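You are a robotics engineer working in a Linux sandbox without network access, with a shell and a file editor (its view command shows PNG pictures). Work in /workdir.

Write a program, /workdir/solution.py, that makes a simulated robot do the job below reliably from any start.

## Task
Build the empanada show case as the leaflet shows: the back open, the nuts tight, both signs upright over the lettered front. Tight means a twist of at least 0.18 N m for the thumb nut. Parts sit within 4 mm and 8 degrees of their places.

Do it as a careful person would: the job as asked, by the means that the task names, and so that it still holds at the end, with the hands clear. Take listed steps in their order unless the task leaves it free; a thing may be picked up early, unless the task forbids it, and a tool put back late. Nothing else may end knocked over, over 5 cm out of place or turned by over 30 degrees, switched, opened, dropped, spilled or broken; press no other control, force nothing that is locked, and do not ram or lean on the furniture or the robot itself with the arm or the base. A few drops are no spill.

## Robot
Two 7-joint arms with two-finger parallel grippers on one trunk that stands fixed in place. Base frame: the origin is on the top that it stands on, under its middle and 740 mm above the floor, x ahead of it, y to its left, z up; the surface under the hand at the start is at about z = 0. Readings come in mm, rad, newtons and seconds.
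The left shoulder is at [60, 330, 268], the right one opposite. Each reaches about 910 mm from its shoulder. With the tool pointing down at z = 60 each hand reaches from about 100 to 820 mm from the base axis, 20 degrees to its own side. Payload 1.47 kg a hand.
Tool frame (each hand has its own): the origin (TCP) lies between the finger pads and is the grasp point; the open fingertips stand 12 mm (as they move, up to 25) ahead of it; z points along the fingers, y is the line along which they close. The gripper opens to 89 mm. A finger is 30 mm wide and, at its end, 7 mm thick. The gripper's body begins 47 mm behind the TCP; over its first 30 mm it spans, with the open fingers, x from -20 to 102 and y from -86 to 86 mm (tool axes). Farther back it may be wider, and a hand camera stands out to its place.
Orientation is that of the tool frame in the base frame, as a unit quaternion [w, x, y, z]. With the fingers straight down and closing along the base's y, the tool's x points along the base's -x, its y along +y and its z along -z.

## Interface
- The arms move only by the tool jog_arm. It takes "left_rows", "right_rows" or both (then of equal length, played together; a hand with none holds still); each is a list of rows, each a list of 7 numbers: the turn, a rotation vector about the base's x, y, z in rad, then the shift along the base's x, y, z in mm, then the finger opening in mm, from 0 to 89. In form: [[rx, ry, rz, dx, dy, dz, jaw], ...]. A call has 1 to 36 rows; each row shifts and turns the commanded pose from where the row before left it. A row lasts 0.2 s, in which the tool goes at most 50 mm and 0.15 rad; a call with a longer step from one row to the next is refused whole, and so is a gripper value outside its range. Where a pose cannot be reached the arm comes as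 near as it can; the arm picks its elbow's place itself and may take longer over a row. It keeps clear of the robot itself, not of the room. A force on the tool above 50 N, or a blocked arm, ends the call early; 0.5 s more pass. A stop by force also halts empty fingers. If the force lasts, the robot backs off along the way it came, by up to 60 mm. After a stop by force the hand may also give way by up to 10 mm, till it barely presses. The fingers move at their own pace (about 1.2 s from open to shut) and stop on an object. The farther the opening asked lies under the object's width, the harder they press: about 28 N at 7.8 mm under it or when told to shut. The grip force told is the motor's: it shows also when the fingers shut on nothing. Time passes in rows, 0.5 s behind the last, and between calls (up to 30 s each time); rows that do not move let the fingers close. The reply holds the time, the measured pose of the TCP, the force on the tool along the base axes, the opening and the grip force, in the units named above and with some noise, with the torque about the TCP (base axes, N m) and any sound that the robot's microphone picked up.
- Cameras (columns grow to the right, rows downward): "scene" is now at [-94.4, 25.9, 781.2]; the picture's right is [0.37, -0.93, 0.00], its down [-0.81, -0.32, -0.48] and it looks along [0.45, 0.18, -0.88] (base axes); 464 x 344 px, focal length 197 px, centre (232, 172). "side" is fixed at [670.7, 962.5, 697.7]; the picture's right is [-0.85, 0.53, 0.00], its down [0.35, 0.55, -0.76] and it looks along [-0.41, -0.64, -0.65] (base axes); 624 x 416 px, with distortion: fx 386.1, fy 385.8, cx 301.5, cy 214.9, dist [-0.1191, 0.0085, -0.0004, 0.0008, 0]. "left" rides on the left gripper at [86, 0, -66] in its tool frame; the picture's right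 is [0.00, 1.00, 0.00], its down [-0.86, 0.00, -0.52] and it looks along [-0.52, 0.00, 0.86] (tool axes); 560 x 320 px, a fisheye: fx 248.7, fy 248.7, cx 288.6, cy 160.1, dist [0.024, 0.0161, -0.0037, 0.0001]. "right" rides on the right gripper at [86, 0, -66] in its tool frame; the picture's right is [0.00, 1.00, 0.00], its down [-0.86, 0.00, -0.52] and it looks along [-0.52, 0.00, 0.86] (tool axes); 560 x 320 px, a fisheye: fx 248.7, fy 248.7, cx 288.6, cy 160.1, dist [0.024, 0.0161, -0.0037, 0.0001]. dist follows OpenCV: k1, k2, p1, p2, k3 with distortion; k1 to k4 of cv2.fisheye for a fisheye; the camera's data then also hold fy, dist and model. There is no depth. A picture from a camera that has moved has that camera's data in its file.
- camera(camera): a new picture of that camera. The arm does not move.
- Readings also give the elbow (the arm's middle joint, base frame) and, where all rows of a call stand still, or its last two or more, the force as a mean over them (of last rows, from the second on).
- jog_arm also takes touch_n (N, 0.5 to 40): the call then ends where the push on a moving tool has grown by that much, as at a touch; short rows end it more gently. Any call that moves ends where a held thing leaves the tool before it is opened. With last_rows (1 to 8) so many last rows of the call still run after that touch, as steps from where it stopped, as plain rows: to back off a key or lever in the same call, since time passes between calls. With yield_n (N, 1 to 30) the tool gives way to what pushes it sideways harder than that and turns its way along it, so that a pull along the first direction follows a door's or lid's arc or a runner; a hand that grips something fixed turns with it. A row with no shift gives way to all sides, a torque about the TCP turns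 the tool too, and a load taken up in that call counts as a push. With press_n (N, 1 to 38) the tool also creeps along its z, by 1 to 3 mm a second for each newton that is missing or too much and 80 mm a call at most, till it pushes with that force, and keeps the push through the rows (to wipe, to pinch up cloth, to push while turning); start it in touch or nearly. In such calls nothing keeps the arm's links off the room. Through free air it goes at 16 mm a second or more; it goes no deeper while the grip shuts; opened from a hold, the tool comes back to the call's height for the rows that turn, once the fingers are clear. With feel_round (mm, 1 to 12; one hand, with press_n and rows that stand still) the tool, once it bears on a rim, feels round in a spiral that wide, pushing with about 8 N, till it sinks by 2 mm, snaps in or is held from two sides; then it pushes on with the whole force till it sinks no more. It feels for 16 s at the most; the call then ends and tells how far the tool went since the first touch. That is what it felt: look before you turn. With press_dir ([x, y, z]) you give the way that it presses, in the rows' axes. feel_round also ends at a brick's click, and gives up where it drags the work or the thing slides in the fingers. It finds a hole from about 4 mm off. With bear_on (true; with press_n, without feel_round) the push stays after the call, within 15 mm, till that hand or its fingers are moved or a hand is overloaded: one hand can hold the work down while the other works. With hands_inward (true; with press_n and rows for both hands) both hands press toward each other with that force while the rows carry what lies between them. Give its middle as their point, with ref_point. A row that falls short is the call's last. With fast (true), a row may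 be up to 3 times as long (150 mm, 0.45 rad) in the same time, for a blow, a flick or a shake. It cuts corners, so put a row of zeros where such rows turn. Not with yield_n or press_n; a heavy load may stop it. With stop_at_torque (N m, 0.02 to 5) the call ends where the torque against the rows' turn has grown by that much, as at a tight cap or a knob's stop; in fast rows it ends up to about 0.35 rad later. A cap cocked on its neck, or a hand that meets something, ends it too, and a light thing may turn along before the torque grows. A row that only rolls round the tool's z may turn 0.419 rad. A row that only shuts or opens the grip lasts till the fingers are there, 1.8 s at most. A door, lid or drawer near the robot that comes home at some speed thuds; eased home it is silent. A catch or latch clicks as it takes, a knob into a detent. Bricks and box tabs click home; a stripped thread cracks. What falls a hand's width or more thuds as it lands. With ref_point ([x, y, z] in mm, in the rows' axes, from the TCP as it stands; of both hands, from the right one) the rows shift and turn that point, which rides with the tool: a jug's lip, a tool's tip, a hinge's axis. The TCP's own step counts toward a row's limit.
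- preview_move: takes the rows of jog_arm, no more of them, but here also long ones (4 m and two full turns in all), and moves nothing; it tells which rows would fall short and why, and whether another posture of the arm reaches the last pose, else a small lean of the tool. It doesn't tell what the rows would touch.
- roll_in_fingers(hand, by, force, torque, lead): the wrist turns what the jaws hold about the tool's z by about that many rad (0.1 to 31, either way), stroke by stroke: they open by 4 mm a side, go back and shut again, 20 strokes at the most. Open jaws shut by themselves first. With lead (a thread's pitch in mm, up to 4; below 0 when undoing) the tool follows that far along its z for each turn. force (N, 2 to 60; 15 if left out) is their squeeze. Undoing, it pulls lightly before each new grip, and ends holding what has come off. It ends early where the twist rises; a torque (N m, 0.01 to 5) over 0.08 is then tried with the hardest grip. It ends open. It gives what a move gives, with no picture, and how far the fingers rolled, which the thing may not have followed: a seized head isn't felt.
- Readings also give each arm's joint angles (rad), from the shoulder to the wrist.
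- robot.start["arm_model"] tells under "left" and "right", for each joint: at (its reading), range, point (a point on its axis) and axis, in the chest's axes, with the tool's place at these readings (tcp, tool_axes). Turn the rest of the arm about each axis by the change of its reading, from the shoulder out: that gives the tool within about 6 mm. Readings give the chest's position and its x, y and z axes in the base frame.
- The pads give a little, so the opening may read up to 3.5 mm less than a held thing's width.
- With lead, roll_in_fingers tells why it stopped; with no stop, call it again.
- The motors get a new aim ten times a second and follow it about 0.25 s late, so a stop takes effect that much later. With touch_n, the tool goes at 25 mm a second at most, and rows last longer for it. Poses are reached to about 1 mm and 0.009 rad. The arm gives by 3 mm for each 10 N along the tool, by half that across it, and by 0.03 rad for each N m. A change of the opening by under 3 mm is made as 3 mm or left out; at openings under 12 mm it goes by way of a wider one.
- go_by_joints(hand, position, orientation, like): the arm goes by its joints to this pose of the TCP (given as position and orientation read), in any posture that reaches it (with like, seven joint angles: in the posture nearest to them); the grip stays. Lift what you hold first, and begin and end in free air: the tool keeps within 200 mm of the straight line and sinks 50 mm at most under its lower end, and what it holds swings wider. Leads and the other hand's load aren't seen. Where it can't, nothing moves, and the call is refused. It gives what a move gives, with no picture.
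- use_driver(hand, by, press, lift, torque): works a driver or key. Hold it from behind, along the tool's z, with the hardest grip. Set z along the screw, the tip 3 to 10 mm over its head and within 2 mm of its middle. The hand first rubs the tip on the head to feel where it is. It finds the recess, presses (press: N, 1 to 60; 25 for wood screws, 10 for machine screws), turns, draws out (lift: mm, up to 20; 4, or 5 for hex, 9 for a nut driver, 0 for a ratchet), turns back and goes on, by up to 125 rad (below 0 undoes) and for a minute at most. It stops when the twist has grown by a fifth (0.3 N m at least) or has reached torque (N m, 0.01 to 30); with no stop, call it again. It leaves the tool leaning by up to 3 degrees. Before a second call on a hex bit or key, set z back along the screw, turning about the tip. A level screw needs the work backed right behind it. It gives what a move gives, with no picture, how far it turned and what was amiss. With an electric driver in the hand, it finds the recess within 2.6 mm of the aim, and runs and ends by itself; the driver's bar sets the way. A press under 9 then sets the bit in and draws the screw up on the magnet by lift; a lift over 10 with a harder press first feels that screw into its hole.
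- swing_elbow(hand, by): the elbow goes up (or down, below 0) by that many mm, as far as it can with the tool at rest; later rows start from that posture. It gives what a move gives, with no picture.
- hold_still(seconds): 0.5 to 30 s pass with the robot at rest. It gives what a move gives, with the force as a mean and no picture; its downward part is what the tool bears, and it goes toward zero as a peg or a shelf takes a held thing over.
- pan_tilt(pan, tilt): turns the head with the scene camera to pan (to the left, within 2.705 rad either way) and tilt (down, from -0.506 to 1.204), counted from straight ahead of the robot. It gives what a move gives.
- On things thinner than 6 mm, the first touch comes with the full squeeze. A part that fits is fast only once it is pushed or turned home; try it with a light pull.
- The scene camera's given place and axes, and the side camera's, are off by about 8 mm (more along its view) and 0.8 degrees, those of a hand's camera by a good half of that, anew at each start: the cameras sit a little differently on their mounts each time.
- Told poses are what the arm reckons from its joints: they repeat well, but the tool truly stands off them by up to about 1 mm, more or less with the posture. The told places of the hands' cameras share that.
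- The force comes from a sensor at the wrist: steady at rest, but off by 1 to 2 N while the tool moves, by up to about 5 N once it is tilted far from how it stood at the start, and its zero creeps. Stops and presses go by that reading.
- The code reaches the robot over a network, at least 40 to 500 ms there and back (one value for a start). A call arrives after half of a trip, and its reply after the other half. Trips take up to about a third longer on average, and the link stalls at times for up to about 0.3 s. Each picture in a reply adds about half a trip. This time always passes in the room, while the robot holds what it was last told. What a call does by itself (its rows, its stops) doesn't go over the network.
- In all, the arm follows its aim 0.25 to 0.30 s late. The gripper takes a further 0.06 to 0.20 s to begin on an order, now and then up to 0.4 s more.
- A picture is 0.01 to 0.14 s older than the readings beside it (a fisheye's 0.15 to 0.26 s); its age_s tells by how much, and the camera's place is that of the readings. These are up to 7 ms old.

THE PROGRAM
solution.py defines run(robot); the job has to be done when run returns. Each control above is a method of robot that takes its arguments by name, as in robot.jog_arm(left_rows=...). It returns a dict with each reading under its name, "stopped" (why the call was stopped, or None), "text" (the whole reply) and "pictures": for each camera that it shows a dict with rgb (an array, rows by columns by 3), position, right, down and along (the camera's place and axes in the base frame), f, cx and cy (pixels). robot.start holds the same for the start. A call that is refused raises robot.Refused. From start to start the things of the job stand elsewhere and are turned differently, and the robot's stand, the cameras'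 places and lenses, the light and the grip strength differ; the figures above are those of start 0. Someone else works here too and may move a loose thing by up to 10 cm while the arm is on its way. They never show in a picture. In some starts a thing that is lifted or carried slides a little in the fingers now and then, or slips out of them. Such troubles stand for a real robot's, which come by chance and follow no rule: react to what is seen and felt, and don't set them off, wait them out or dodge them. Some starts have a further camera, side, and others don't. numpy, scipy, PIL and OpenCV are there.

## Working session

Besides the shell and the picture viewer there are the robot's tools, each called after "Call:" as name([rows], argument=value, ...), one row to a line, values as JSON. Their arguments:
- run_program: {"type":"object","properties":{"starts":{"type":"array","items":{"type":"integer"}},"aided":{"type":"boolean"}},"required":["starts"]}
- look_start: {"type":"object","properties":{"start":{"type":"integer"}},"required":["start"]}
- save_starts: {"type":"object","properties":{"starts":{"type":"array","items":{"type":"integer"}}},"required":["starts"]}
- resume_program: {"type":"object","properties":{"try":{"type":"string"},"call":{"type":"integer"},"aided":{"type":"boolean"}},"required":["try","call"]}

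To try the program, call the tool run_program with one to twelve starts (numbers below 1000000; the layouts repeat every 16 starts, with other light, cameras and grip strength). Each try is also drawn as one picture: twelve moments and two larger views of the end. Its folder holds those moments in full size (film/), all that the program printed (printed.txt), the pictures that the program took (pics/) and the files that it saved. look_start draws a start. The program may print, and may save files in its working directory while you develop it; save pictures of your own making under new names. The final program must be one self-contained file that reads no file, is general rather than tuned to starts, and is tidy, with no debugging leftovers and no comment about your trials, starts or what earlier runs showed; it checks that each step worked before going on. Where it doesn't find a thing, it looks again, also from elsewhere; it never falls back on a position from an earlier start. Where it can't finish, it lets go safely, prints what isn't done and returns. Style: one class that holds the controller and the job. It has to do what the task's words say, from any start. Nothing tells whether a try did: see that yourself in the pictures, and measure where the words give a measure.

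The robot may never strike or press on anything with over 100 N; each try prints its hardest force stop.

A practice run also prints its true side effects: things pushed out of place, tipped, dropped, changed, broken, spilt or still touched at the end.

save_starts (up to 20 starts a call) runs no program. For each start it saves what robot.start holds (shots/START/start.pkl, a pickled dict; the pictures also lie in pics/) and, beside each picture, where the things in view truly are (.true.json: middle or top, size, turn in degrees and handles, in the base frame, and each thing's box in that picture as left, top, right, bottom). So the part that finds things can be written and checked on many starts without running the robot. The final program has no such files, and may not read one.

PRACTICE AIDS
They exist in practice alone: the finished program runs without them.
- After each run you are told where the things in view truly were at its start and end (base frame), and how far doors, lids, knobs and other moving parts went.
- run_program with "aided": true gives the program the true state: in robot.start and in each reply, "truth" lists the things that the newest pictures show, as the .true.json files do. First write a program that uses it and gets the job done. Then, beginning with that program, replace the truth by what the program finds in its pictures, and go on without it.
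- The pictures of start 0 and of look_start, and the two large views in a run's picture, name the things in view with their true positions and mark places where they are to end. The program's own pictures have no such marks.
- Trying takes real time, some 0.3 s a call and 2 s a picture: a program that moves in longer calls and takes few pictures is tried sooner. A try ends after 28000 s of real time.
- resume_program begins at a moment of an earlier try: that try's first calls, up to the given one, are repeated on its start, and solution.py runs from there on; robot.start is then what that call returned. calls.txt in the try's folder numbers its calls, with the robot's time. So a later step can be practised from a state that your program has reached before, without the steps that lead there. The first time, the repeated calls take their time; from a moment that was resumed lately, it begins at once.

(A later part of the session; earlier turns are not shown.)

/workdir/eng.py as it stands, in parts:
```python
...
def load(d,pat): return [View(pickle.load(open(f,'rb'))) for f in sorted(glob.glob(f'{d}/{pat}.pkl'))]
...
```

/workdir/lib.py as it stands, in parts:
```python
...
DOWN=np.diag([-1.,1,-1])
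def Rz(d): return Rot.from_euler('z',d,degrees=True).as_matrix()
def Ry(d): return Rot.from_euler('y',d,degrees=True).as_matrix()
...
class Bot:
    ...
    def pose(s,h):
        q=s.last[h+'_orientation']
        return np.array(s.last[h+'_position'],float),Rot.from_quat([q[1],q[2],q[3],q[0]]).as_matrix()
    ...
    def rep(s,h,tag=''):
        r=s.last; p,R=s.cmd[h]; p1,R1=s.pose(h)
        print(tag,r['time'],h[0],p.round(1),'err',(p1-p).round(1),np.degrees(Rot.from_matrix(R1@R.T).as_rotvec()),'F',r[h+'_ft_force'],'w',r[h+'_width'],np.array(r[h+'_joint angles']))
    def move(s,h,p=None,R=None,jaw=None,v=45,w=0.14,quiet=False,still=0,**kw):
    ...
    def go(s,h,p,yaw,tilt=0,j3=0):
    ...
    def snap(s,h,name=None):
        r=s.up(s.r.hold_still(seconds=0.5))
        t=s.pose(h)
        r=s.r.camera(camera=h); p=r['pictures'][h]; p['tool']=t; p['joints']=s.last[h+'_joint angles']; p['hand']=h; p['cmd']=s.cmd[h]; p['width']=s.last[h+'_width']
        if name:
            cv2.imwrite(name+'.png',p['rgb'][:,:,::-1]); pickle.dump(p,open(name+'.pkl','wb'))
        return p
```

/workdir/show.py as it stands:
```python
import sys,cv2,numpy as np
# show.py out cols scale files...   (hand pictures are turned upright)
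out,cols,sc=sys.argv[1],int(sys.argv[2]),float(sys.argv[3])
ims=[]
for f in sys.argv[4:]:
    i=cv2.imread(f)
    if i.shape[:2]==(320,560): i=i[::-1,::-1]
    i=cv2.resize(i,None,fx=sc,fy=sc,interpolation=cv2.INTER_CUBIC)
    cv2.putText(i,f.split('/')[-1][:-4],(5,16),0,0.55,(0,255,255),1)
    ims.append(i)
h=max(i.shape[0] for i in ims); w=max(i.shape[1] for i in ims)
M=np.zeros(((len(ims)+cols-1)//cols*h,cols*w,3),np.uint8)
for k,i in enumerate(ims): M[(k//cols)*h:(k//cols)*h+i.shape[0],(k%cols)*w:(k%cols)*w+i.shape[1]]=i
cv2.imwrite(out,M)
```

View /workdir/v/a.png

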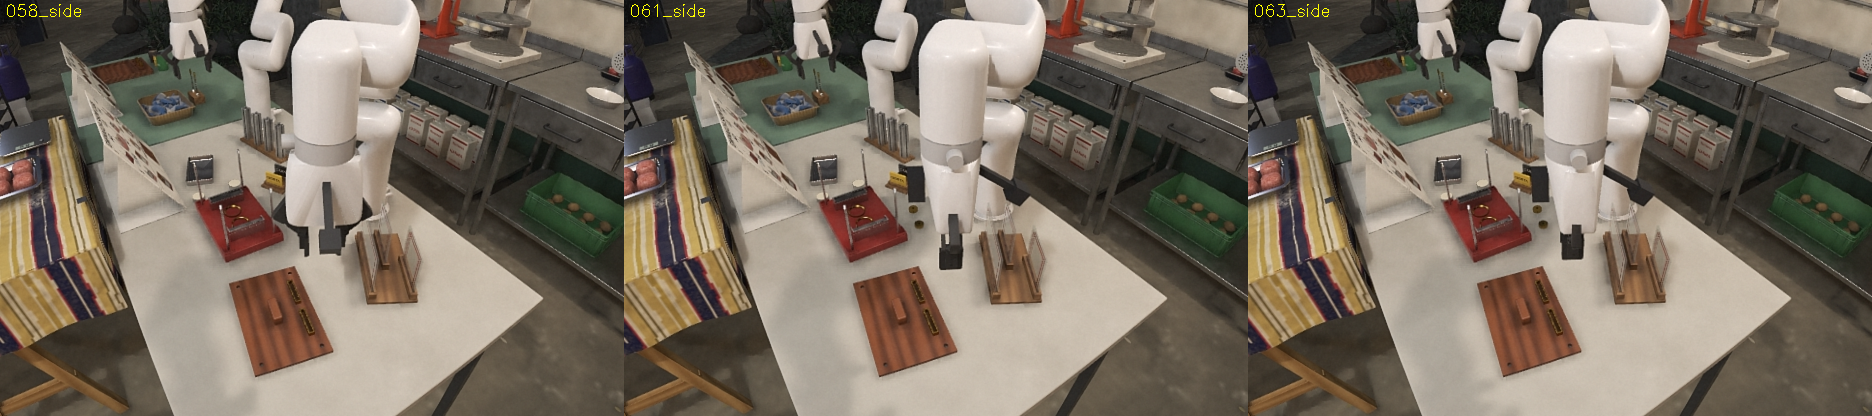

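View /workdir/v/b.png

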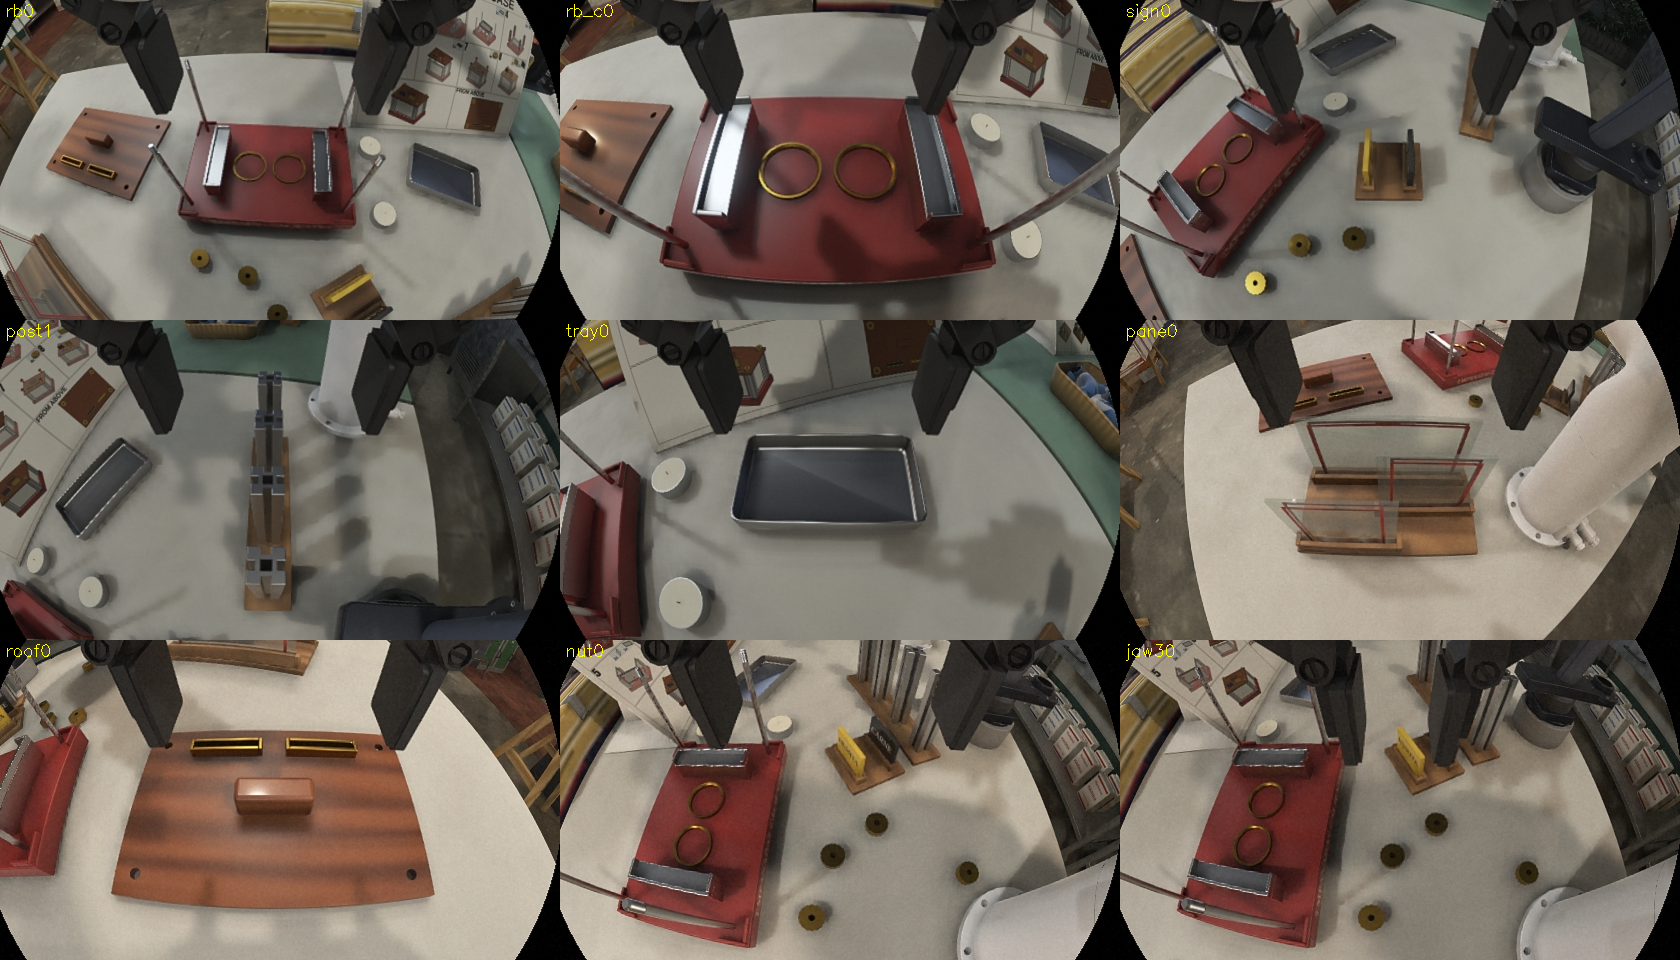

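View /workdir/start0/pics/000_side.png

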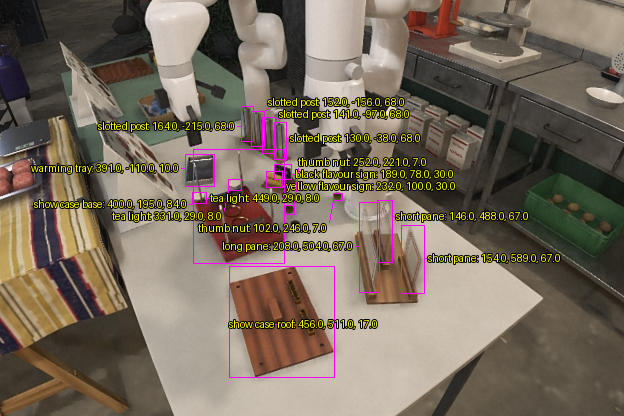

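```bash
cd /workdir; head -12 runs/005_start0/calls.txt | cut -c1-200; tail -3 runs/005_start0/calls.txt | cut -c1-200; python - <<'E'
import pickle,numpy as np
s=pickle.load(open('shots/0/start.pkl','rb'))
print(s.keys())
for k,v in s['arm_model']['left'].items(): print(k,v)
E
```

```text
1 2.6 s go_by_joints
2 6.5 s go_by_joints
3 9.2 s jog_arm
4 12.9 s jog_arm
5 14.0 s hold_still
6 15.9 s jog_arm
7 18.8 s jog_arm
8 19.9 s hold_still
9 21.8 s jog_arm
10 24.4 s jog_arm
11 25.5 s hold_still
12 27.4 s jog_arm
50 64.0 s camera
51 66.7 s jog_arm
52 66.8 s camera
dict_keys(['stopped', 'text', 'time', 'left_position', 'left_orientation', 'left_ft_force', 'left_torque', 'left_width', 'left_gripper_force', 'left_joint angles', 'left_elbow', 'right_position', 'right_orientation', 'right_ft_force', 'right_torque', 'right_width', 'right_gripper_force', 'right_joint angles', 'right_elbow', 'chest position', 'chest axes', 'head pan, tilt', 'pictures', 'arm_model'])
at [-0.68766, -0.41033, 0.05725, 2.06542, 0.02339, 1.48632, 2.5042]
range [[-3.05433, 3.05433], [-2.02458, 2.05949], [-3.05433, 3.05433], [-0.05236, 3.15905], [-3.05433, 3.05433], [-1.65806, 3.10669], [-3.05433, 3.05433]]
point [[60.0, 330.0, 0.0], [60.0, 330.0, 0.0], [-30.3, 255.8, 268.7], [8.7, 284.0, 289.6], [289.4, 489.5, 337.7], [289.4, 489.5, 337.7], [350.5, 534.7, 240.7]]
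axis [[0.0, 0.0, -1.0], [-0.6348, 0.7727, 0.0], [0.3082, 0.2532, -0.917], [-0.5932, 0.8048, 0.0228], [-0.8009, -0.5927, 0.0849], [-0.5949, 0.8038, -0.0005], [0.0001, 0.0007, 1.0]]
slides [False, False, False, False, False, False, False]
tcp [350.5, 534.6, 90.9]
tool_axes [[-1.0, 0.0001, 0.0001], [0.0001, 1.0, -0.0007], [-0.0001, -0.0007, -1.0]]
```

```bash
cd /workdir; cat > ph.py <<'E'

def O(yaw,tilt=0): return Rz(yaw)@Ry(-tilt)@DOWN
def Wp(b,x,y,z): return Rz(b[2])@np.array([x,y,z],float)+[b[0],b[1],0]
def down(b,h,z,n=3,v=3,**kw):
    p=b.cmd[h][0].copy(); p[2]=z; ok=b.move(h,p,v=v,touch_n=n,**kw); return ok
def up(b,h,z,v=30):
    p=b.cmd[h][0].copy(); p[2]=z; return b.move(h,p,v=v)
def grip(b,h,w):
    b.move(h,jaw=w); print('   grip',b.last[h+'_width'],b.last[h+'_gripper_force'])
def weigh(b,h):
    r=b.up(b.r.hold_still(seconds=0.6)); print('   F',r[h+'_ft_force'],'T',r[h+'_torque'],'w',r[h+'_width'],r[h+'_position'])
def begin(robot):
    s=pickle.load(open('/workdir/shots/0/start.pkl','rb')) if 'arm_model' not in robot.start else robot.start
    st=dict(s); st.update(robot.start)
    class P:
        start=st; Refused=robot.Refused
        def __getattr__(_,k): return getattr(robot,k)
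    return Bot(P())
B=(400.05,195.9,-93.2)
E
cat > ex2.py <<'E'
def run(robot):
    b=begin(robot); h='right'
    b.go('left',(100,750,380),-90)
    for k,(t,x) in enumerate((((331.4,29.4),-28),((449,29),28))):
        b.jaw[h]=60
        b.go(h,(*t,230),B[2]) if k==0 else b.move(h,(*t,230))
        up(b,h,60); b.snap(h,f'tea_pre{k}'); weigh(b,h); up(b,h,27,v=15); grip(b,h,32); b.snap(h,f'tea_grip{k}')
        up(b,h,230); weigh(b,h); b.snap(h,f'tea_held{k}')
        b.move(h,Wp(B,x,0,230)); up(b,h,70); b.snap(h,f'tea_over{k}'); down(b,h,48); weigh(b,h); grip(b,h,55); up(b,h,230); b.snap(h,f'tea_done{k}')
    b.jaw[h]=89
    b.move(h,(391,-110,230),O(-112)); up(b,h,60); b.snap(h,'tray_pre'); down(b,h,18); grip(b,h,78); b.snap(h,'tray_grip'); up(b,h,230); weigh(b,h); b.snap(h,'tray_held')
    b.move(h,Wp(B,0,0,230),O(B[2])); up(b,h,95); b.snap(h,'tray_over'); down(b,h,66); weigh(b,h); grip(b,h,89); up(b,h,230); b.snap(h,'tray_done')
    P=(146.96,-125.75,-79.6)
    for k,(j,sx,sy) in enumerate(((0,1,1),(1,1,-1))):
        b.jaw[h]=50
        p=Wp(P,(j-1.5)*60,0,200)
        b.move(h,b.cmd[h][0]*[1,1,0]+[0,0,320],quiet=True)
        b.move(h,p*[1,1,0]+[0,0,320],O(P[2]-180)); up(b,h,165); b.snap(h,f'post_pre{k}'); weigh(b,h); down(b,h,122); grip(b,h,10); b.snap(h,f'post_grip{k}')
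        up(b,h,170,v=8); up(b,h,320); weigh(b,h); b.snap(h,f'post_held{k}')
        b.move(h,Wp(B,102*sx,62*sy,320),O(B[2]-180)); up(b,h,290); b.snap(h,f'post_over{k}'); 
        if not down(b,h,265,v=2): b.snap(h,f'post_stuck{k}'); return
        weigh(b,h)
        down(b,h,200,n=6,v=5); weigh(b,h); down(b,h,135,n=6,v=5); weigh(b,h); b.snap(h,f'post_in{k}'); grip(b,h,45); up(b,h,230); b.snap(h,f'post_done{k}')
E
cat lib.py ph.py ex2.py > solution.py
```

```text
(no output)
```

Call:
run_program(starts=[0])

```text
start 0: the program ran to its end; ended at 120 s after 91 calls; force stops 0; side effects: sc post0 is still touched; picture: runs/006_start0/film.png
truly, at the start (base frame, mm): show case base middle [400.0, 195.0, 84.0], turned -93.0 degrees; tea light middle [331.0, 29.0, 8.0], turned -100.0 degrees; tea light middle [449.0, 29.0, 8.0], turned -87.0 degrees; warming tray middle [391.0, -110.0, 10.0], turned -112.0 degrees; slotted post middle [130.0, -38.0, 68.0], turned -79.0 degrees; slotted post middle [141.0, -97.0, 68.0], turned -79.0 degrees; slotted post middle [152.0, -156.0, 68.0], turned -79.0 degrees; slotted post middle [164.0, -215.0, 68.0], turned -79.0 degrees; long pane middle [208.0, 504.0, 67.0], turned -121.0 degrees; short pane middle [146.0, 488.0, 67.0], turned -121.0 degrees; short pane middle [154.0, 589.0, 67.0], turned -121.0 degrees; show case roof middle [456.0, 511.0, 17.0], turned -103.0 degrees; black flavour sign middle [189.0, 78.0, 30.0], turned -63.0 degrees; yellow flavour sign middle [232.0, 100.0, 30.0], turned -63.0 degrees; thumb nut middle [102.0, 246.0, 7.0], turned -112.0 degrees; thumb nut middle [252.0, 221.0, 7.0], turned -89.0 degrees
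truly, at the end (base frame, mm): show case base middle [399.0, 193.0, 84.0], turned -95.0 degrees; tea light middle [334.0, 27.0, 8.0], turned -115.0 degrees; tea light middle [449.0, 29.0, 8.0], turned -87.0 degrees; warming tray middle [400.0, 196.0, 67.0], turned -93.0 degrees; slotted post middle [457.0, 90.0, 227.0], turned -93.0 degrees; slotted post middle [141.0, -97.0, 68.0], turned -79.0 degrees; slotted post middle [153.0, -156.0, 68.0], turned -79.0 degrees; slotted post middle [164.0, -215.0, 68.0], turned -79.0 degrees; long pane middle [208.0, 504.0, 67.0], turned -121.0 degrees; short pane middle [146.0, 488.0, 67.0], turned -121.0 degrees; short pane middle [154.0, 589.0, 67.0], turned -121.0 degrees; show case roof middle [456.0, 511.0, 17.0], turned -103.0 degrees; black flavour sign middle [189.0, 78.0, 30.0], turned -63.0 degrees; yellow flavour sign middle [232.0, 100.0, 30.0], turned -63.0 degrees; thumb nut middle [102.0, 246.0, 7.0], turned -112.0 degrees; thumb nut middle [252.0, 221.0, 7.0], turned -89.0 degrees
e now lies on the row's line, as far along as the tool got"]
STOPPED stopped in row 7 (right hand): the force on the tool changed by as much as was asked; the commanded pose now lies on the row's line, as far along as the tool got
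 82.1 r [400.  195.9  66. ] err [-0.4  0.2 13.1] [-0.08 -0.08 -0.04] F [-0.2, -0.1, -1.5] w 85.2 [ 0.93  0.69  0.09  1.5  -0.07  0.95 -0.47]
   F [-0.1, 0.0, -1.5] T [-0.01, 0.0, 0.01] w 85.2 [400.0, 196.4, 79.6]
 84.4 r [399.7 196.1  79.1] err [0.6 0.3 0.8] [-0.    0.    0.16] F [-0.1, -0.1, -0.1] w 88.8 [ 0.93  0.69  0.09  1.5  -0.07  0.95 -0.47]
   grip 88.8 0.1
 86.2 r [399.7 196.1 230. ] err [ 0.4 -0.6  0.2] [0.09 0.24 0.16] F [-0.2, 0.0, -0.6] w 88.8 [ 0.91  0.56  0.12  1.27 -0.06  1.32 -0.48]
 93.6 r [130.7 -37.2 320. ] err [ 0.9 -0.5  0.1] [ 0.03 -0.32 -0.1 ] F [0.0, 0.0, -0.2] w 50.0 [ 0.95 -0.64  0.28  2.32  0.16  1.45  2.54]
 95.5 r [130.7 -37.2 165. ] err [1.3 0.1 1.1] [-0.06 -0.25  0.15] F [-0.1, 0.0, 0.1] w 50.0 [ 0.96 -0.55  0.36  2.7   0.22  0.97  2.54]
   F [-0.1, -0.1, 0.0] T [0.0, -0.01, 0.01] w 50.0 [131.9, -37.3, 166.1]
 101.6 r [130.7 -37.2 122. ] err [0.7 0.  0.3] [-0.06 -0.25  0.15] F [-0.4, 0.2, -0.4] w 50.0 [ 0.95 -0.45  0.4   2.77  0.24  0.8   2.54]
 103.1 r [130.7 -37.2 122. ] err [0.6 0.2 0.4] [ 0.01 -0.16  0.15] F [-0.7, 0.0, -0.1] w 24.0 [ 0.95 -0.45  0.4   2.77  0.24  0.8   2.54]
   grip 24.0 27.9
 106.2 r [130.7 -37.2 170. ] err [ 0.9 -0.6  0.2] [-0.06 -0.25  0.15] F [-0.2, 0.1, -1.3] w 24.0 [ 0.97 -0.56  0.35  2.69  0.21  0.98  2.54]
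 107.9 r [130.7 -37.2 320. ] err [ 1.3 -0.5  0. ] [-0.06 -0.25  0.15] F [-0.1, -0.2, -1.4] w 24.0 [ 0.94 -0.64  0.28  2.32  0.16  1.45  2.54]
   F [-0.1, -0.1, -1.4] T [0.01, -0.01, 0.01] w 24.0 [132.0, -37.4, 320.0]
 113.4 r [456.3  90.6 320. ] err [ 0.8 -0.2  0.4] [-0.41 -0.23  0.45] F [-0.3, -0.2, -1.3] w 24.0 [ 0.72  0.37  0.13  1.29 -0.06  1.48  2.47]
 115.1 r [456.3  90.6 290. ] err [0.6 0.3 0.5] [-0.41 -0.23  0.45] F [-0.1, 0.0, -1.2] w 24.0 [ 0.72  0.36  0.13  1.4  -0.05  1.39  2.47]
   TEXT ["stopped in row 8 (right hand): the force on the tool changed by as much as was asked; the commanded pose now lies on the row's line, as far along as the tool got"]
STOPPED stopped in row 8 (right hand): the force on the tool changed by as much as was asked; the commanded pose now lies on the row's line, as far along as the tool got
 118.5 r [456.3  90.6 265. ] err [ 0.8  0.5 16.2] [-0.41 -0.23  0.45] F [0.0, -0.2, 0.3] w 24.0 [ 0.72  0.36  0.13  1.42 -0.05  1.36  2.47]
```

```bash
cd /workdir; cut -c1-150 runs/006_start0/printed.txt | head -70; cd runs/006_start0; python ../../show.py ../../v/a.png 3 1.0 tea_pre0.png tea_grip0.png tea_held0.png tea_over0.png tea_grip1.png tray_pre.png tray_held.png tray_done.png post_pre0.png post_held0.png post_over0.png post_stuck0.png
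```

```text
go 3.5 l [100. 750. 380.] err [-0.2  0.1  0.4] [-0.16 -0.16  0.32] F [-0.1, -0.3, -0.4] w 88.8 [-1.4  -0.17 -0.07  1.79 -0.01  1.53  0.11]
    dq [ 0.08  0.   -0.07 -0.   -0.01  0.    0.01]
go 6.3 r [331.4  29.4 230. ] err [-0.3  0.1 -0.6] [-0.   -0.16 -0.04] F [0.0, 0.1, 0.0] w 88.8 [ 0.86 -0.06  0.07  2.11  0.    1.09 -0.59]
    dq [-0.06 -0.    0.07  0.    0.   -0.    0.  ]
 8.2 r [331.4  29.4  60. ] err [3.4 4.6 7.3] [ 0.96 -0.35 -0.12] F [2.2, 4.2, 10.4] w 60.0 [ 0.94  0.21 -0.02  2.31  0.02  0.61 -0.6 ]
   F [2.2, 4.3, 10.3] T [0.21, 0.2, -0.15] w 60.0 [334.6, 34.0, 67.3]
 11.9 r [331.4  29.4  27. ] err [ 3.6 -0.3  1.7] [ 0.5   0.47 -0.77] F [5.0, -0.8, 2.4] w 60.0 [ 0.93  0.3  -0.01  2.32  0.03  0.52 -0.61]
 13.9 r [331.4  29.4  27. ] err [ 3.4 -0.5  1.6] [ 0.42  0.56 -0.77] F [4.9, 0.3, 3.4] w 37.6 [ 0.92  0.3  -0.01  2.31  0.03  0.53 -0.61]
   grip 37.6 15.6
   TEXT ['stopped in row 6 (right hand): the held thing left the tool; the commanded pose is now the measured one']
STOPPED stopped in row 6 (right hand): the held thing left the tool; the commanded pose is now the measured one
 17.0 r [331.4  29.4 230. ] err [ -0.1   0.2 -43.6] [0.08 0.08 0.2 ] F [-0.2, 0.2, 0.2] w 31.6 [ 0.92 -0.02  0.01  2.19  0.    0.97 -0.6 ]
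   F [-0.1, 0.1, -0.1] T [-0.02, -0.02, -0.01] w 31.6 [331.3, 29.7, 186.4]
 21.1 r [401.6 223.9 230. ] err [-0.2  0.  -0.2] [-0.16  0.17  0.  ] F [-0.1, 0.3, 0.3] w 31.6 [ 0.98  0.68  0.07  1.07 -0.04  1.39 -0.48]
 23.1 r [401.6 223.9  70. ] err [ 0.3 -0.2 -0.6] [-0.08  0.08  0.  ] F [-0.3, 0.1, -0.2] w 31.6 [ 0.99  0.79  0.04  1.35 -0.03  1.   -0.48]
   TEXT ["stopped in row 7 (right hand): the force on the tool changed by as much as was asked; the commanded pose now lies on the row's line, as far 
STOPPED stopped in row 7 (right hand): the force on the tool changed by as much as was asked; the commanded pose now lies on the row's line, as far al
 26.4 r [401.6 223.9  48. ] err [0.3 0.  9.1] [-0.08  0.08  0.  ] F [-0.2, 0.1, 0.6] w 31.6 [ 0.99  0.81  0.04  1.36 -0.03  0.98 -0.48]
   F [-0.1, 0.1, 0.2] T [-0.01, -0.03, 0.0] w 31.6 [401.9, 223.9, 57.1]
 28.9 r [401.9 223.9  57.1] err [ 0.   0.  -0.1] [0. 0. 0.] F [-0.2, 0.1, -0.1] w 54.4 [ 0.99  0.81  0.04  1.36 -0.03  0.98 -0.48]
   grip 54.4 0.1
 30.9 r [401.9 223.9 230. ] err [-0.6 -0.3 -0.2] [ 0.08  0.08 -0.  ] F [-0.1, 0.0, 0.0] w 54.4 [ 0.98  0.67  0.07  1.09 -0.04  1.38 -0.48]
 33.9 r [449.  29. 230.] err [-1.   0.3 -0.6] [ 0.25  0.07 -0.  ] F [0.2, 0.3, -0.4] w 59.6 [ 0.73  0.2   0.02  1.79  0.    1.15 -0.77]
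 35.7 r [449.  29.  60.] err [1.  3.7 5.8] [ 0.8  -0.51  0.24] F [-0.2, 2.5, 7.6] w 59.6 [ 0.77  0.42 -0.02  1.99  0.02  0.72 -0.79]
   F [-0.2, 3.0, 8.6] T [0.2, -0.03, 0.06] w 59.6 [450.1, 32.9, 65.7]
 39.5 r [449.  29.  27.] err [ 8.4 15.5 32.1] [ 4.95 -3.05  0.88] F [-6.7, 2.3, 43.6] w 59.6 [ 0.74  0.43  0.01  2.02  0.05  0.59 -0.83]
 40.7 r [449.  29.  27.] err [ 7.9 15.3 32.2] [ 4.87 -2.97  0.72] F [-5.5, 3.2, 42.8] w 31.6 [ 0.74  0.43  0.01  2.02  0.05  0.6  -0.82]
   grip 31.6 0.0
 44.1 r [449.  29. 230.] err [-1.  -0.1 -0.5] [ 0.07 -0.25 -0.08] F [-0.2, 0.1, -0.5] w 31.6 [ 0.74  0.19  0.01  1.8   0.    1.15 -0.77]
   F [-0.2, 0.2, -0.2] T [-0.05, -0.03, -0.01] w 31.6 [448.3, 29.1, 229.9]
 48.1 r [398.5 167.9 230. ] err [-0.4 -0.2  0. ] [-0.   -0.16 -0.24] F [0.2, 0.1, -0.2] w 31.6 [ 0.94  0.46  0.05  1.43 -0.02  1.26 -0.53]
 50.0 r [398.5 167.9  70. ] err [-0.3  0.3 -0.4] [-0.   -0.   -0.08] F [0.0, 0.0, 0.6] w 31.6 [ 0.92  0.62  0.06  1.64 -0.04  0.88 -0.52]
   TEXT ["stopped in row 7 (right hand): the force on the tool changed by as much as was asked; the commanded pose now lies on the row's line, as far 
STOPPED stopped in row 7 (right hand): the force on the tool changed by as much as was asked; the commanded pose now lies on the row's line, as far al
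 53.2 r [398.5 167.9  48. ] err [-0.2 -0.1  9. ] [ 0.08 -0.08 -0.08] F [0.1, 0.0, 0.4] w 31.6 [ 0.92  0.64  0.06  1.65 -0.05  0.85 -0.51]
   F [-0.2, -0.1, 0.2] T [0.01, -0.04, 0.0] w 31.6 [398.2, 167.7, 57.1]
 55.6 r [398.3 167.8  57. ] err [-0.1 -0.1  0. ] [0. 0. 0.] F [-0.2, 0.0, -0.1] w 54.4 [ 0.92  0.64  0.06  1.65 -0.05  0.85 -0.51]
   grip 54.4 0.0
 57.5 r [398.3 167.8 230. ] err [ 0.2  0.1 -0.7] [-0.08  0.08  0.  ] F [-0.3, 0.3, 0.2] w 54.4 [ 0.9   0.46  0.09  1.43 -0.04  1.26 -0.52]
 61.0 r [ 391. -110.  230.] err [-0.2 -0.3 -0.3] [0.41 0.   0.08] F [0.0, 0.1, 0.0] w 88.4 [ 0.65 -0.24 -0.07  2.29 -0.01  1.09 -0.59]
 62.8 r [ 391. -110.   60.] err [ 0.4  0.2 -0.2] [ 0.32 -0.06  0.24] F [0.1, 0.2, 0.1] w 88.4 [ 0.64  0.07 -0.05  2.51  0.02  0.55 -0.62]
 67.5 r [ 391. -110.   18.] err [ 0.3 -0.5  0.1] [ 0.32 -0.06  0.24] F [-0.1, 0.2, 0.1] w 88.4 [ 0.7   0.2  -0.11  2.52  0.07  0.42 -0.65]
 68.8 r [ 391. -110.   18.] err [ 0.  -0.5  0.2] [ 0.32 -0.06  0.24] F [-0.3, 0.1, 0.3] w 85.2 [ 0.7   0.2  -0.11  2.52  0.06  0.42 -0.65]
   grip 85.2 22.1
 72.3 r [ 391. -110.  230.] err [-0.2 -0.5 -0.2] [ 0.32 -0.06  0.24] F [0.0, -0.1, -1.9] w 85.2 [ 0.69 -0.24 -0.09  2.29 -0.02  1.09 -0.59]
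   F [0.0, -0.1, -1.7] T [-0.01, 0.0, 0.0] w 85.2 [390.9, -110.4, 229.5]
 77.0 r [400.  195.9 230. ] err [-0.4 -0.5 -1. ] [-0.08 -0.08  0.12] F [-0.2, -0.1, -1.8] w 85.2 [ 0.94  0.56  0.09  1.28 -0.05  1.31 -0.49]
 78.7 r [400.  195.9  95. ] err [ 0.8  0.  -0.1] [-0.   -0.16 -0.04] F [-0.1, 0.1, -1.4] w 85.2 [ 0.93  0.67  0.09  1.49 -0.07  0.99 -0.48]
   TEXT ["stopped in row 7 (right hand): the force on the tool changed by as much as was asked; the commanded pose now lies on the row's line, as far 
STOPPED stopped in row 7 (right hand): the force on the tool changed by as much as was asked; the commanded pose now lies on the row's line, as far al
 82.1 r [400.  195.9  66. ] err [-0.4  0.2 13.1] [-0.08 -0.08 -0.04] F [-0.2, -0.1, -1.5] w 85.2 [ 0.93  0.69  0.09  1.5  -0.07  0.95 -0.47]
   F [-0.1, 0.0, -1.5] T [-0.01, 0.0, 0.01] w 85.2 [400.0, 196.4, 79.6]
 84.4 r [399.7 196.1  79.1] err [0.6 0.3 0.8] [-0.    0.    0.16] F [-0.1, -0.1, -0.1] w 88.8 [ 0.93  0.69  0.09  1.5  -0.07  0.95 -0.47]
   grip 88.8 0.1
 86.2 r [399.7 196.1 230. ] err [ 0.4 -0.6  0.2] [0.09 0.24 0.16] F [-0.2, 0.0, -0.6] w 88.8 [ 0.91  0.56  0.12  1.27 -0.06  1.32 -0.48]
 93.6 r [130.7 -37.2 320. ] err [ 0.9 -0.5  0.1] [ 0.03 -0.32 -0.1 ] F [0.0, 0.0, -0.2] w 50.0 [ 0.95 -0.64  0.28  2.32  0.16  1.45  2.54]
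 95.5 r [130.7 -37.2 165. ] err [1.3 0.1 1.1] [-0.06 -0.25  0.15] F [-0.1, 0.0, 0.1] w 50.0 [ 0.96 -0.55  0.36  2.7   0.22  0.97  2.54]
   F [-0.1, -0.1, 0.0] T [0.0, -0.01, 0.01] w 50.0 [131.9, -37.3, 166.1]
 101.6 r [130.7 -37.2 122. ] err [0.7 0.  0.3] [-0.06 -0.25  0.15] F [-0.4, 0.2, -0.4] w 50.0 [ 0.95 -0.45  0.4   2.77  0.24  0.8   2.54]
 103.1 r [130.7 -37.2 122. ] err [0.6 0.2 0.4] [ 0.01 -0.16  0.15] F [-0.7, 0.0, -0.1] w 24.0 [ 0.95 -0.45  0.4   2.77  0.24  0.8   2.54]
   grip 24.0 27.9
 106.2 r [130.7 -37.2 170. ] err [ 0.9 -0.6  0.2] [-0.06 -0.25  0.15] F [-0.2, 0.1, -1.3] w 24.0 [ 0.97 -0.56  0.35  2.69  0.21  0.98  2.54]
 107.9 r [130.7 -37.2 320. ] err [ 1.3 -0.5  0. ] [-0.06 -0.25  0.15] F [-0.1, -0.2, -1.4] w 24.0 [ 0.94 -0.64  0.28  2.32  0.16  1.45  2.54]
   F [-0.1, -0.1, -1.4] T [0.01, -0.01, 0.01] w 24.0 [132.0, -37.4, 320.0]
 113.4 r [456.3  90.6 320. ] err [ 0.8 -0.2  0.4] [-0.41 -0.23  0.45] F [-0.3, -0.2, -1.3] w 24.0 [ 0.72  0.37  0.13  1.29 -0.06  1.48  2.47]
 115.1 r [456.3  90.6 290. ] err [0.6 0.3 0.5] [-0.41 -0.23  0.45] F [-0.1, 0.0, -1.2] w 24.0 [ 0.72  0.36  0.13  1.4  -0.05  1.39  2.47]
   TEXT ["stopped in row 8 (right hand): the force on the tool changed by as much as was asked; the commanded pose now lies on the row's line, as far 
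STOPPED stopped in row 8 (right hand): the force on the tool changed by as much as was asked; the commanded pose now lies on the row's line, as far al
 118.5 r [456.3  90.6 265. ] err [ 0.8  0.5 16.2] [-0.41 -0.23  0.45] F [0.0, -0.2, 0.3] w 24.0 [ 0.72  0.36  0.13  1.42 -0.05  1.36  2.47]
```

View /workdir/v/a.png

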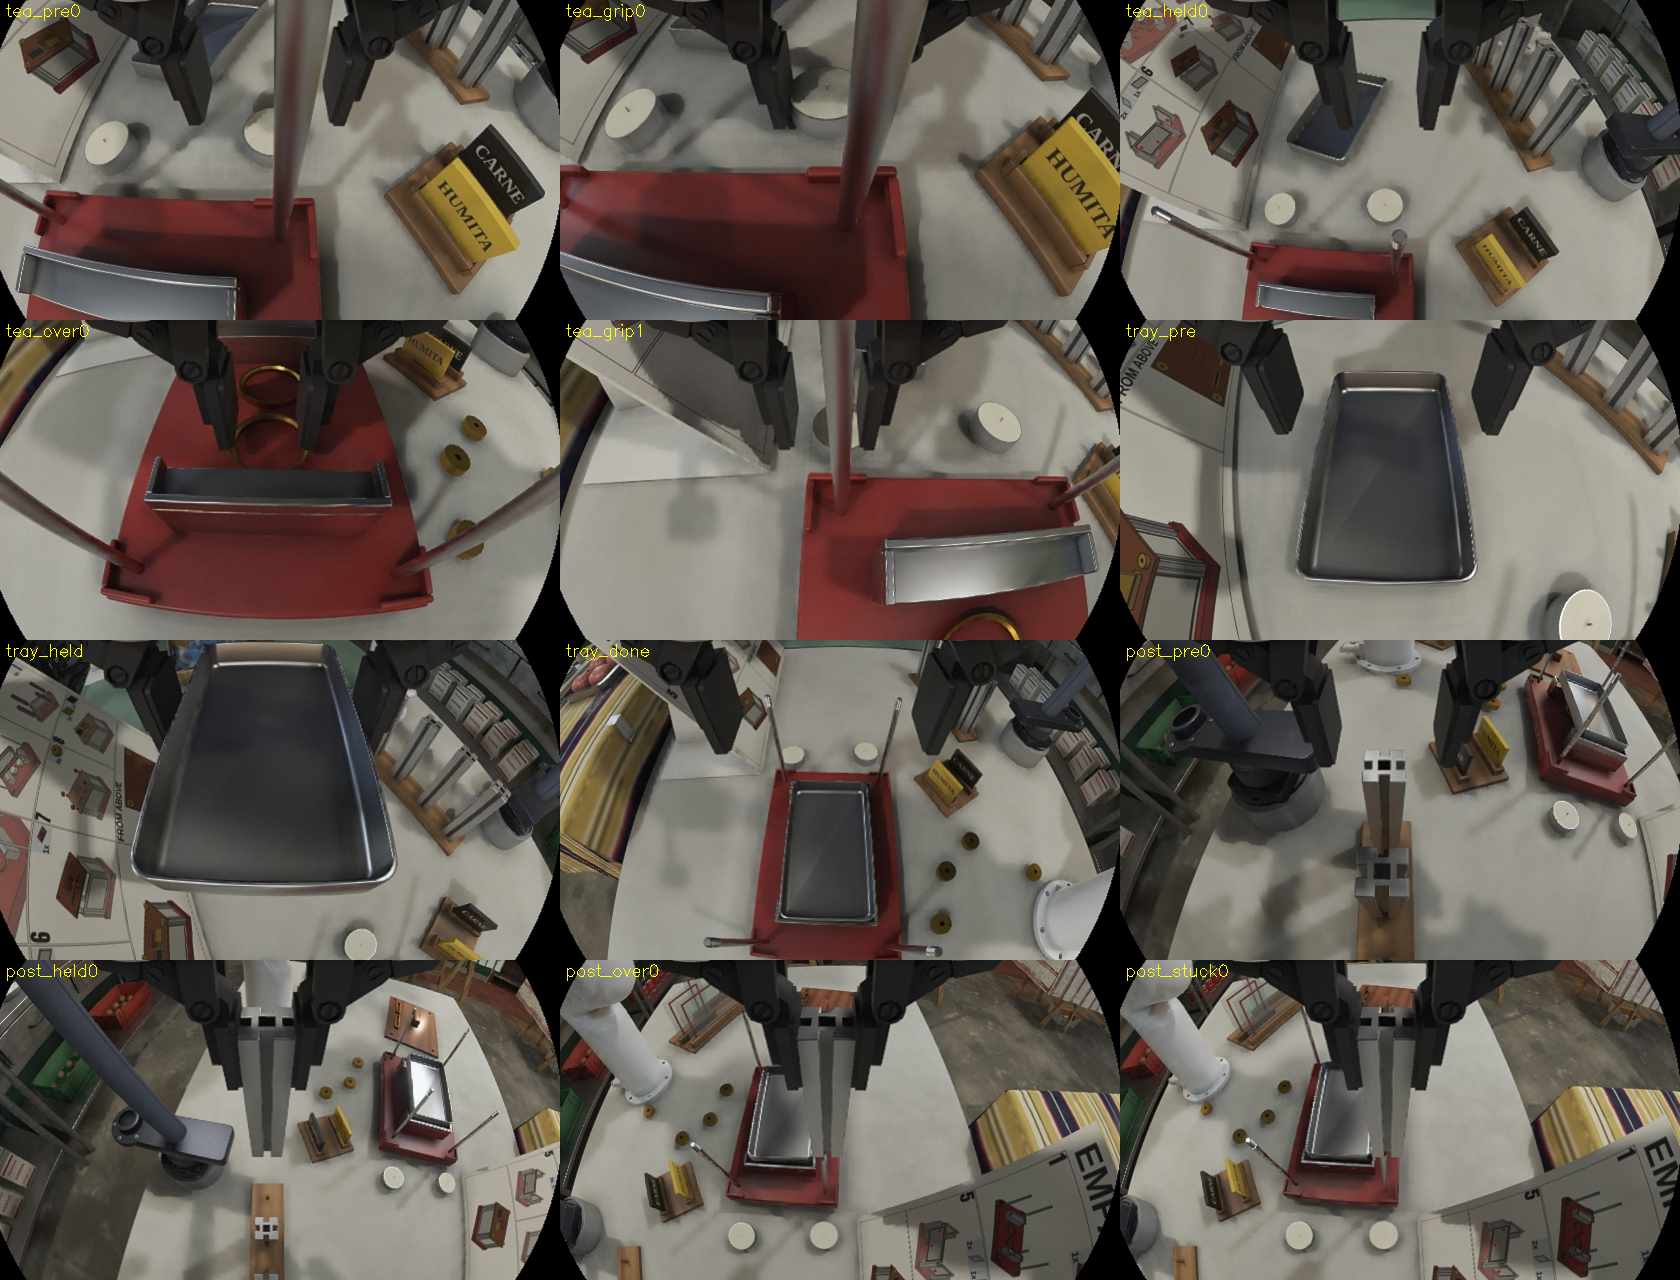

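```bash
cd /workdir; cat > t.py <<'E'
import cv2,numpy as np,json
from scipy.spatial.transform import Rotation as Rot
ims=[]
for f,yaw in (('058',-120),('061',-30)):
    im=cv2.imread(f'runs/005_start0/pics/{f}_side.png'); j=json.load(open('start0/pics/000_side.json'))
    R=np.array([j['right'],j['down'],j['along']]); c=np.array(j['position']); K=np.array([[j['f'],0,j['cx']],[0,j['fy'],j['cy']],[0,0,1]])
    T=Rot.from_euler('z',yaw,degrees=True).as_matrix()@np.diag([-1.,1,-1])
    st=0.6
    a,b=np.meshgrid(np.arange(-150,150,st),np.arange(-260,50,st))
    for u in ([T[:,1]] if yaw==-120 else [T[:,0]]):
        P=np.array([420,620,300.])+a[...,None]*u+b[...,None]*T[:,2]
        q=((P-c)@R.T).reshape(-1,3)
        uv=cv2.projectPoints(q,np.zeros(3),np.zeros(3),K,np.array(j['dist'],float))[0].reshape(*a.shape,2).astype(np.float32)
        o=cv2.remap(im,uv[...,0],uv[...,1],cv2.INTER_CUBIC)
        for x in range(-140,141,20):
            for z in range(-260,50,20): cv2.circle(o,(int((x+150)/st),int((z+260)/st)),3 if x==0 and z==0 else 1,(0,255,255) if x%100 and z%100 else (0,0,255),-1)
        ims.append(o)
cv2.imwrite('v/a.png',np.hstack(ims))
E
python t.py
```

```text
(no output)
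```

View /workdir/v/a.png

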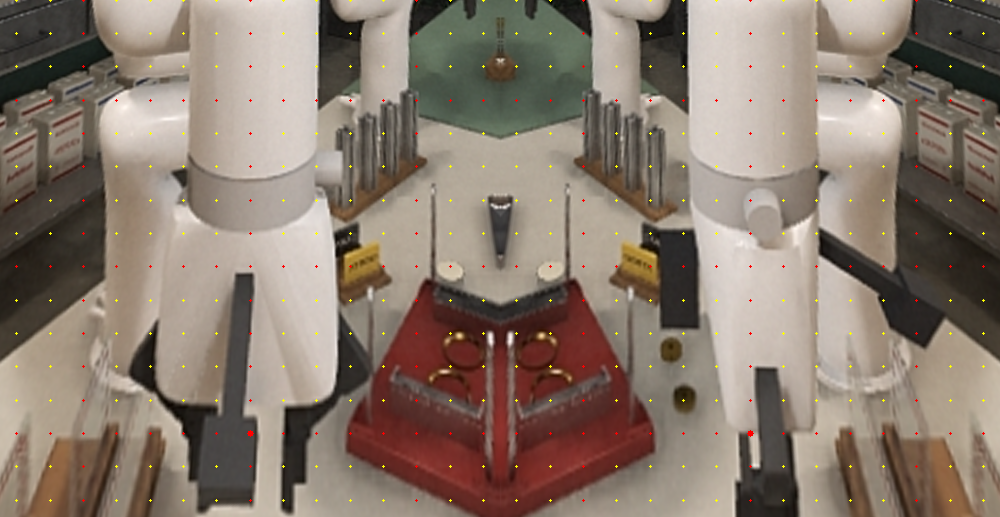

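```bash
cd /workdir; cat >> ph.py <<'E'
def settle(b,h,n=2,tol=0.35):
    p,R=b.cmd[h]
    for _ in range(n):
        p1,R1=b.pose(h); e=p-p1; rv=Rot.from_matrix(R@R1.T).as_rotvec()
        if np.linalg.norm(e[:2])<tol and np.linalg.norm(rv)<0.002: break
        b.move(h,b.cmd[h][0]+e*[1,1,0],Rot.from_rotvec(rv).as_matrix()@b.cmd[h][1],quiet=True)
        p1,R1=b.pose(h); print('    settle',(p1-p),np.degrees(Rot.from_matrix(R1@R.T).as_rotvec()))
def post(b,h,k,j,sx,sy,ry,py,off=(0,0)):
    P=(146.96,-125.75,-79.6)
    b.jaw[h]=50
    p=Wp(P,(j-1.5)*60,0,200)
    b.move(h,b.cmd[h][0]*[1,1,0]+[0,0,320],quiet=True)
    b.go(h,p*[1,1,0]+[0,0,320],P[2]+ry); up(b,h,165); b.snap(h,f'post_pre{k}'); down(b,h,122); grip(b,h,10); b.snap(h,f'post_grip{k}')
    up(b,h,170,v=8); up(b,h,320); b.snap(h,f'post_held{k}')
    b.go(h,Wp(B,102*sx+off[0],62*sy+off[1],320),B[2]+py); up(b,h,290); settle(b,h); b.snap(h,f'post_over{k}'); 
    if not down(b,h,270,v=2):
        b.snap(h,f'post_stuck{k}')
        r=b.up(b.r.jog_arm(**{h+'_rows':[[0,0,0,0,0,0,10]]*3},press_n=8,feel_round=4)); b.rep(h); b.cmd[h]=b.pose(h)
    weigh(b,h)
    down(b,h,200,n=6,v=5); weigh(b,h); down(b,h,135,n=6,v=5); weigh(b,h); b.snap(h,f'post_in{k}'); grip(b,h,45); up(b,h,230); b.snap(h,f'post_done{k}')
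E
cat > ex2.py <<'E'
def run(robot):
    b=begin(robot); h='right'
    b.go('left',(100,750,380),-90)
    for k,(t,x,yaw) in enumerate((((331.4,29.4),-28,-273),((449,29),28,-300))):
        b.jaw[h]=60
        b.go(h,(*t,230),yaw)
        up(b,h,60); b.snap(h,f'tea_pre{k}'); down(b,h,31,v=5); grip(b,h,30); b.snap(h,f'tea_grip{k}')
        up(b,h,230); weigh(b,h); b.snap(h,f'tea_held{k}')
        b.move(h,Wp(B,x,0,230),O(B[2]-180)); up(b,h,72); b.snap(h,f'tea_over{k}'); down(b,h,50); weigh(b,h); grip(b,h,55); up(b,h,230); b.snap(h,f'tea_done{k}')
    b.jaw[h]=89
    b.move(h,(391,-110,230),O(-292)); up(b,h,60); b.snap(h,'tray_pre'); down(b,h,18,v=5); grip(b,h,78); up(b,h,230); b.snap(h,'tray_held')
    b.move(h,Wp(B,0,0,230),O(B[2]-180)); up(b,h,95); b.snap(h,'tray_over'); down(b,h,66); weigh(b,h); grip(b,h,89); up(b,h,230); b.snap(h,'tray_done')
    post(b,h,0,3,1,1,0,-180)
    post(b,h,1,2,1,-1,0,-180,(1.5,1.0))
    post(b,h,2,1,-1,-1,0,-90)
    b.go(h,(330,-400,380),-180)
    print(b.up(b.r.preview_move(right_rows=[[0,0,0,0,0,0,50]]))['text'][:100])
E
cat lib.py ph.py ex2.py > solution.py
```

```text
(no output)
```

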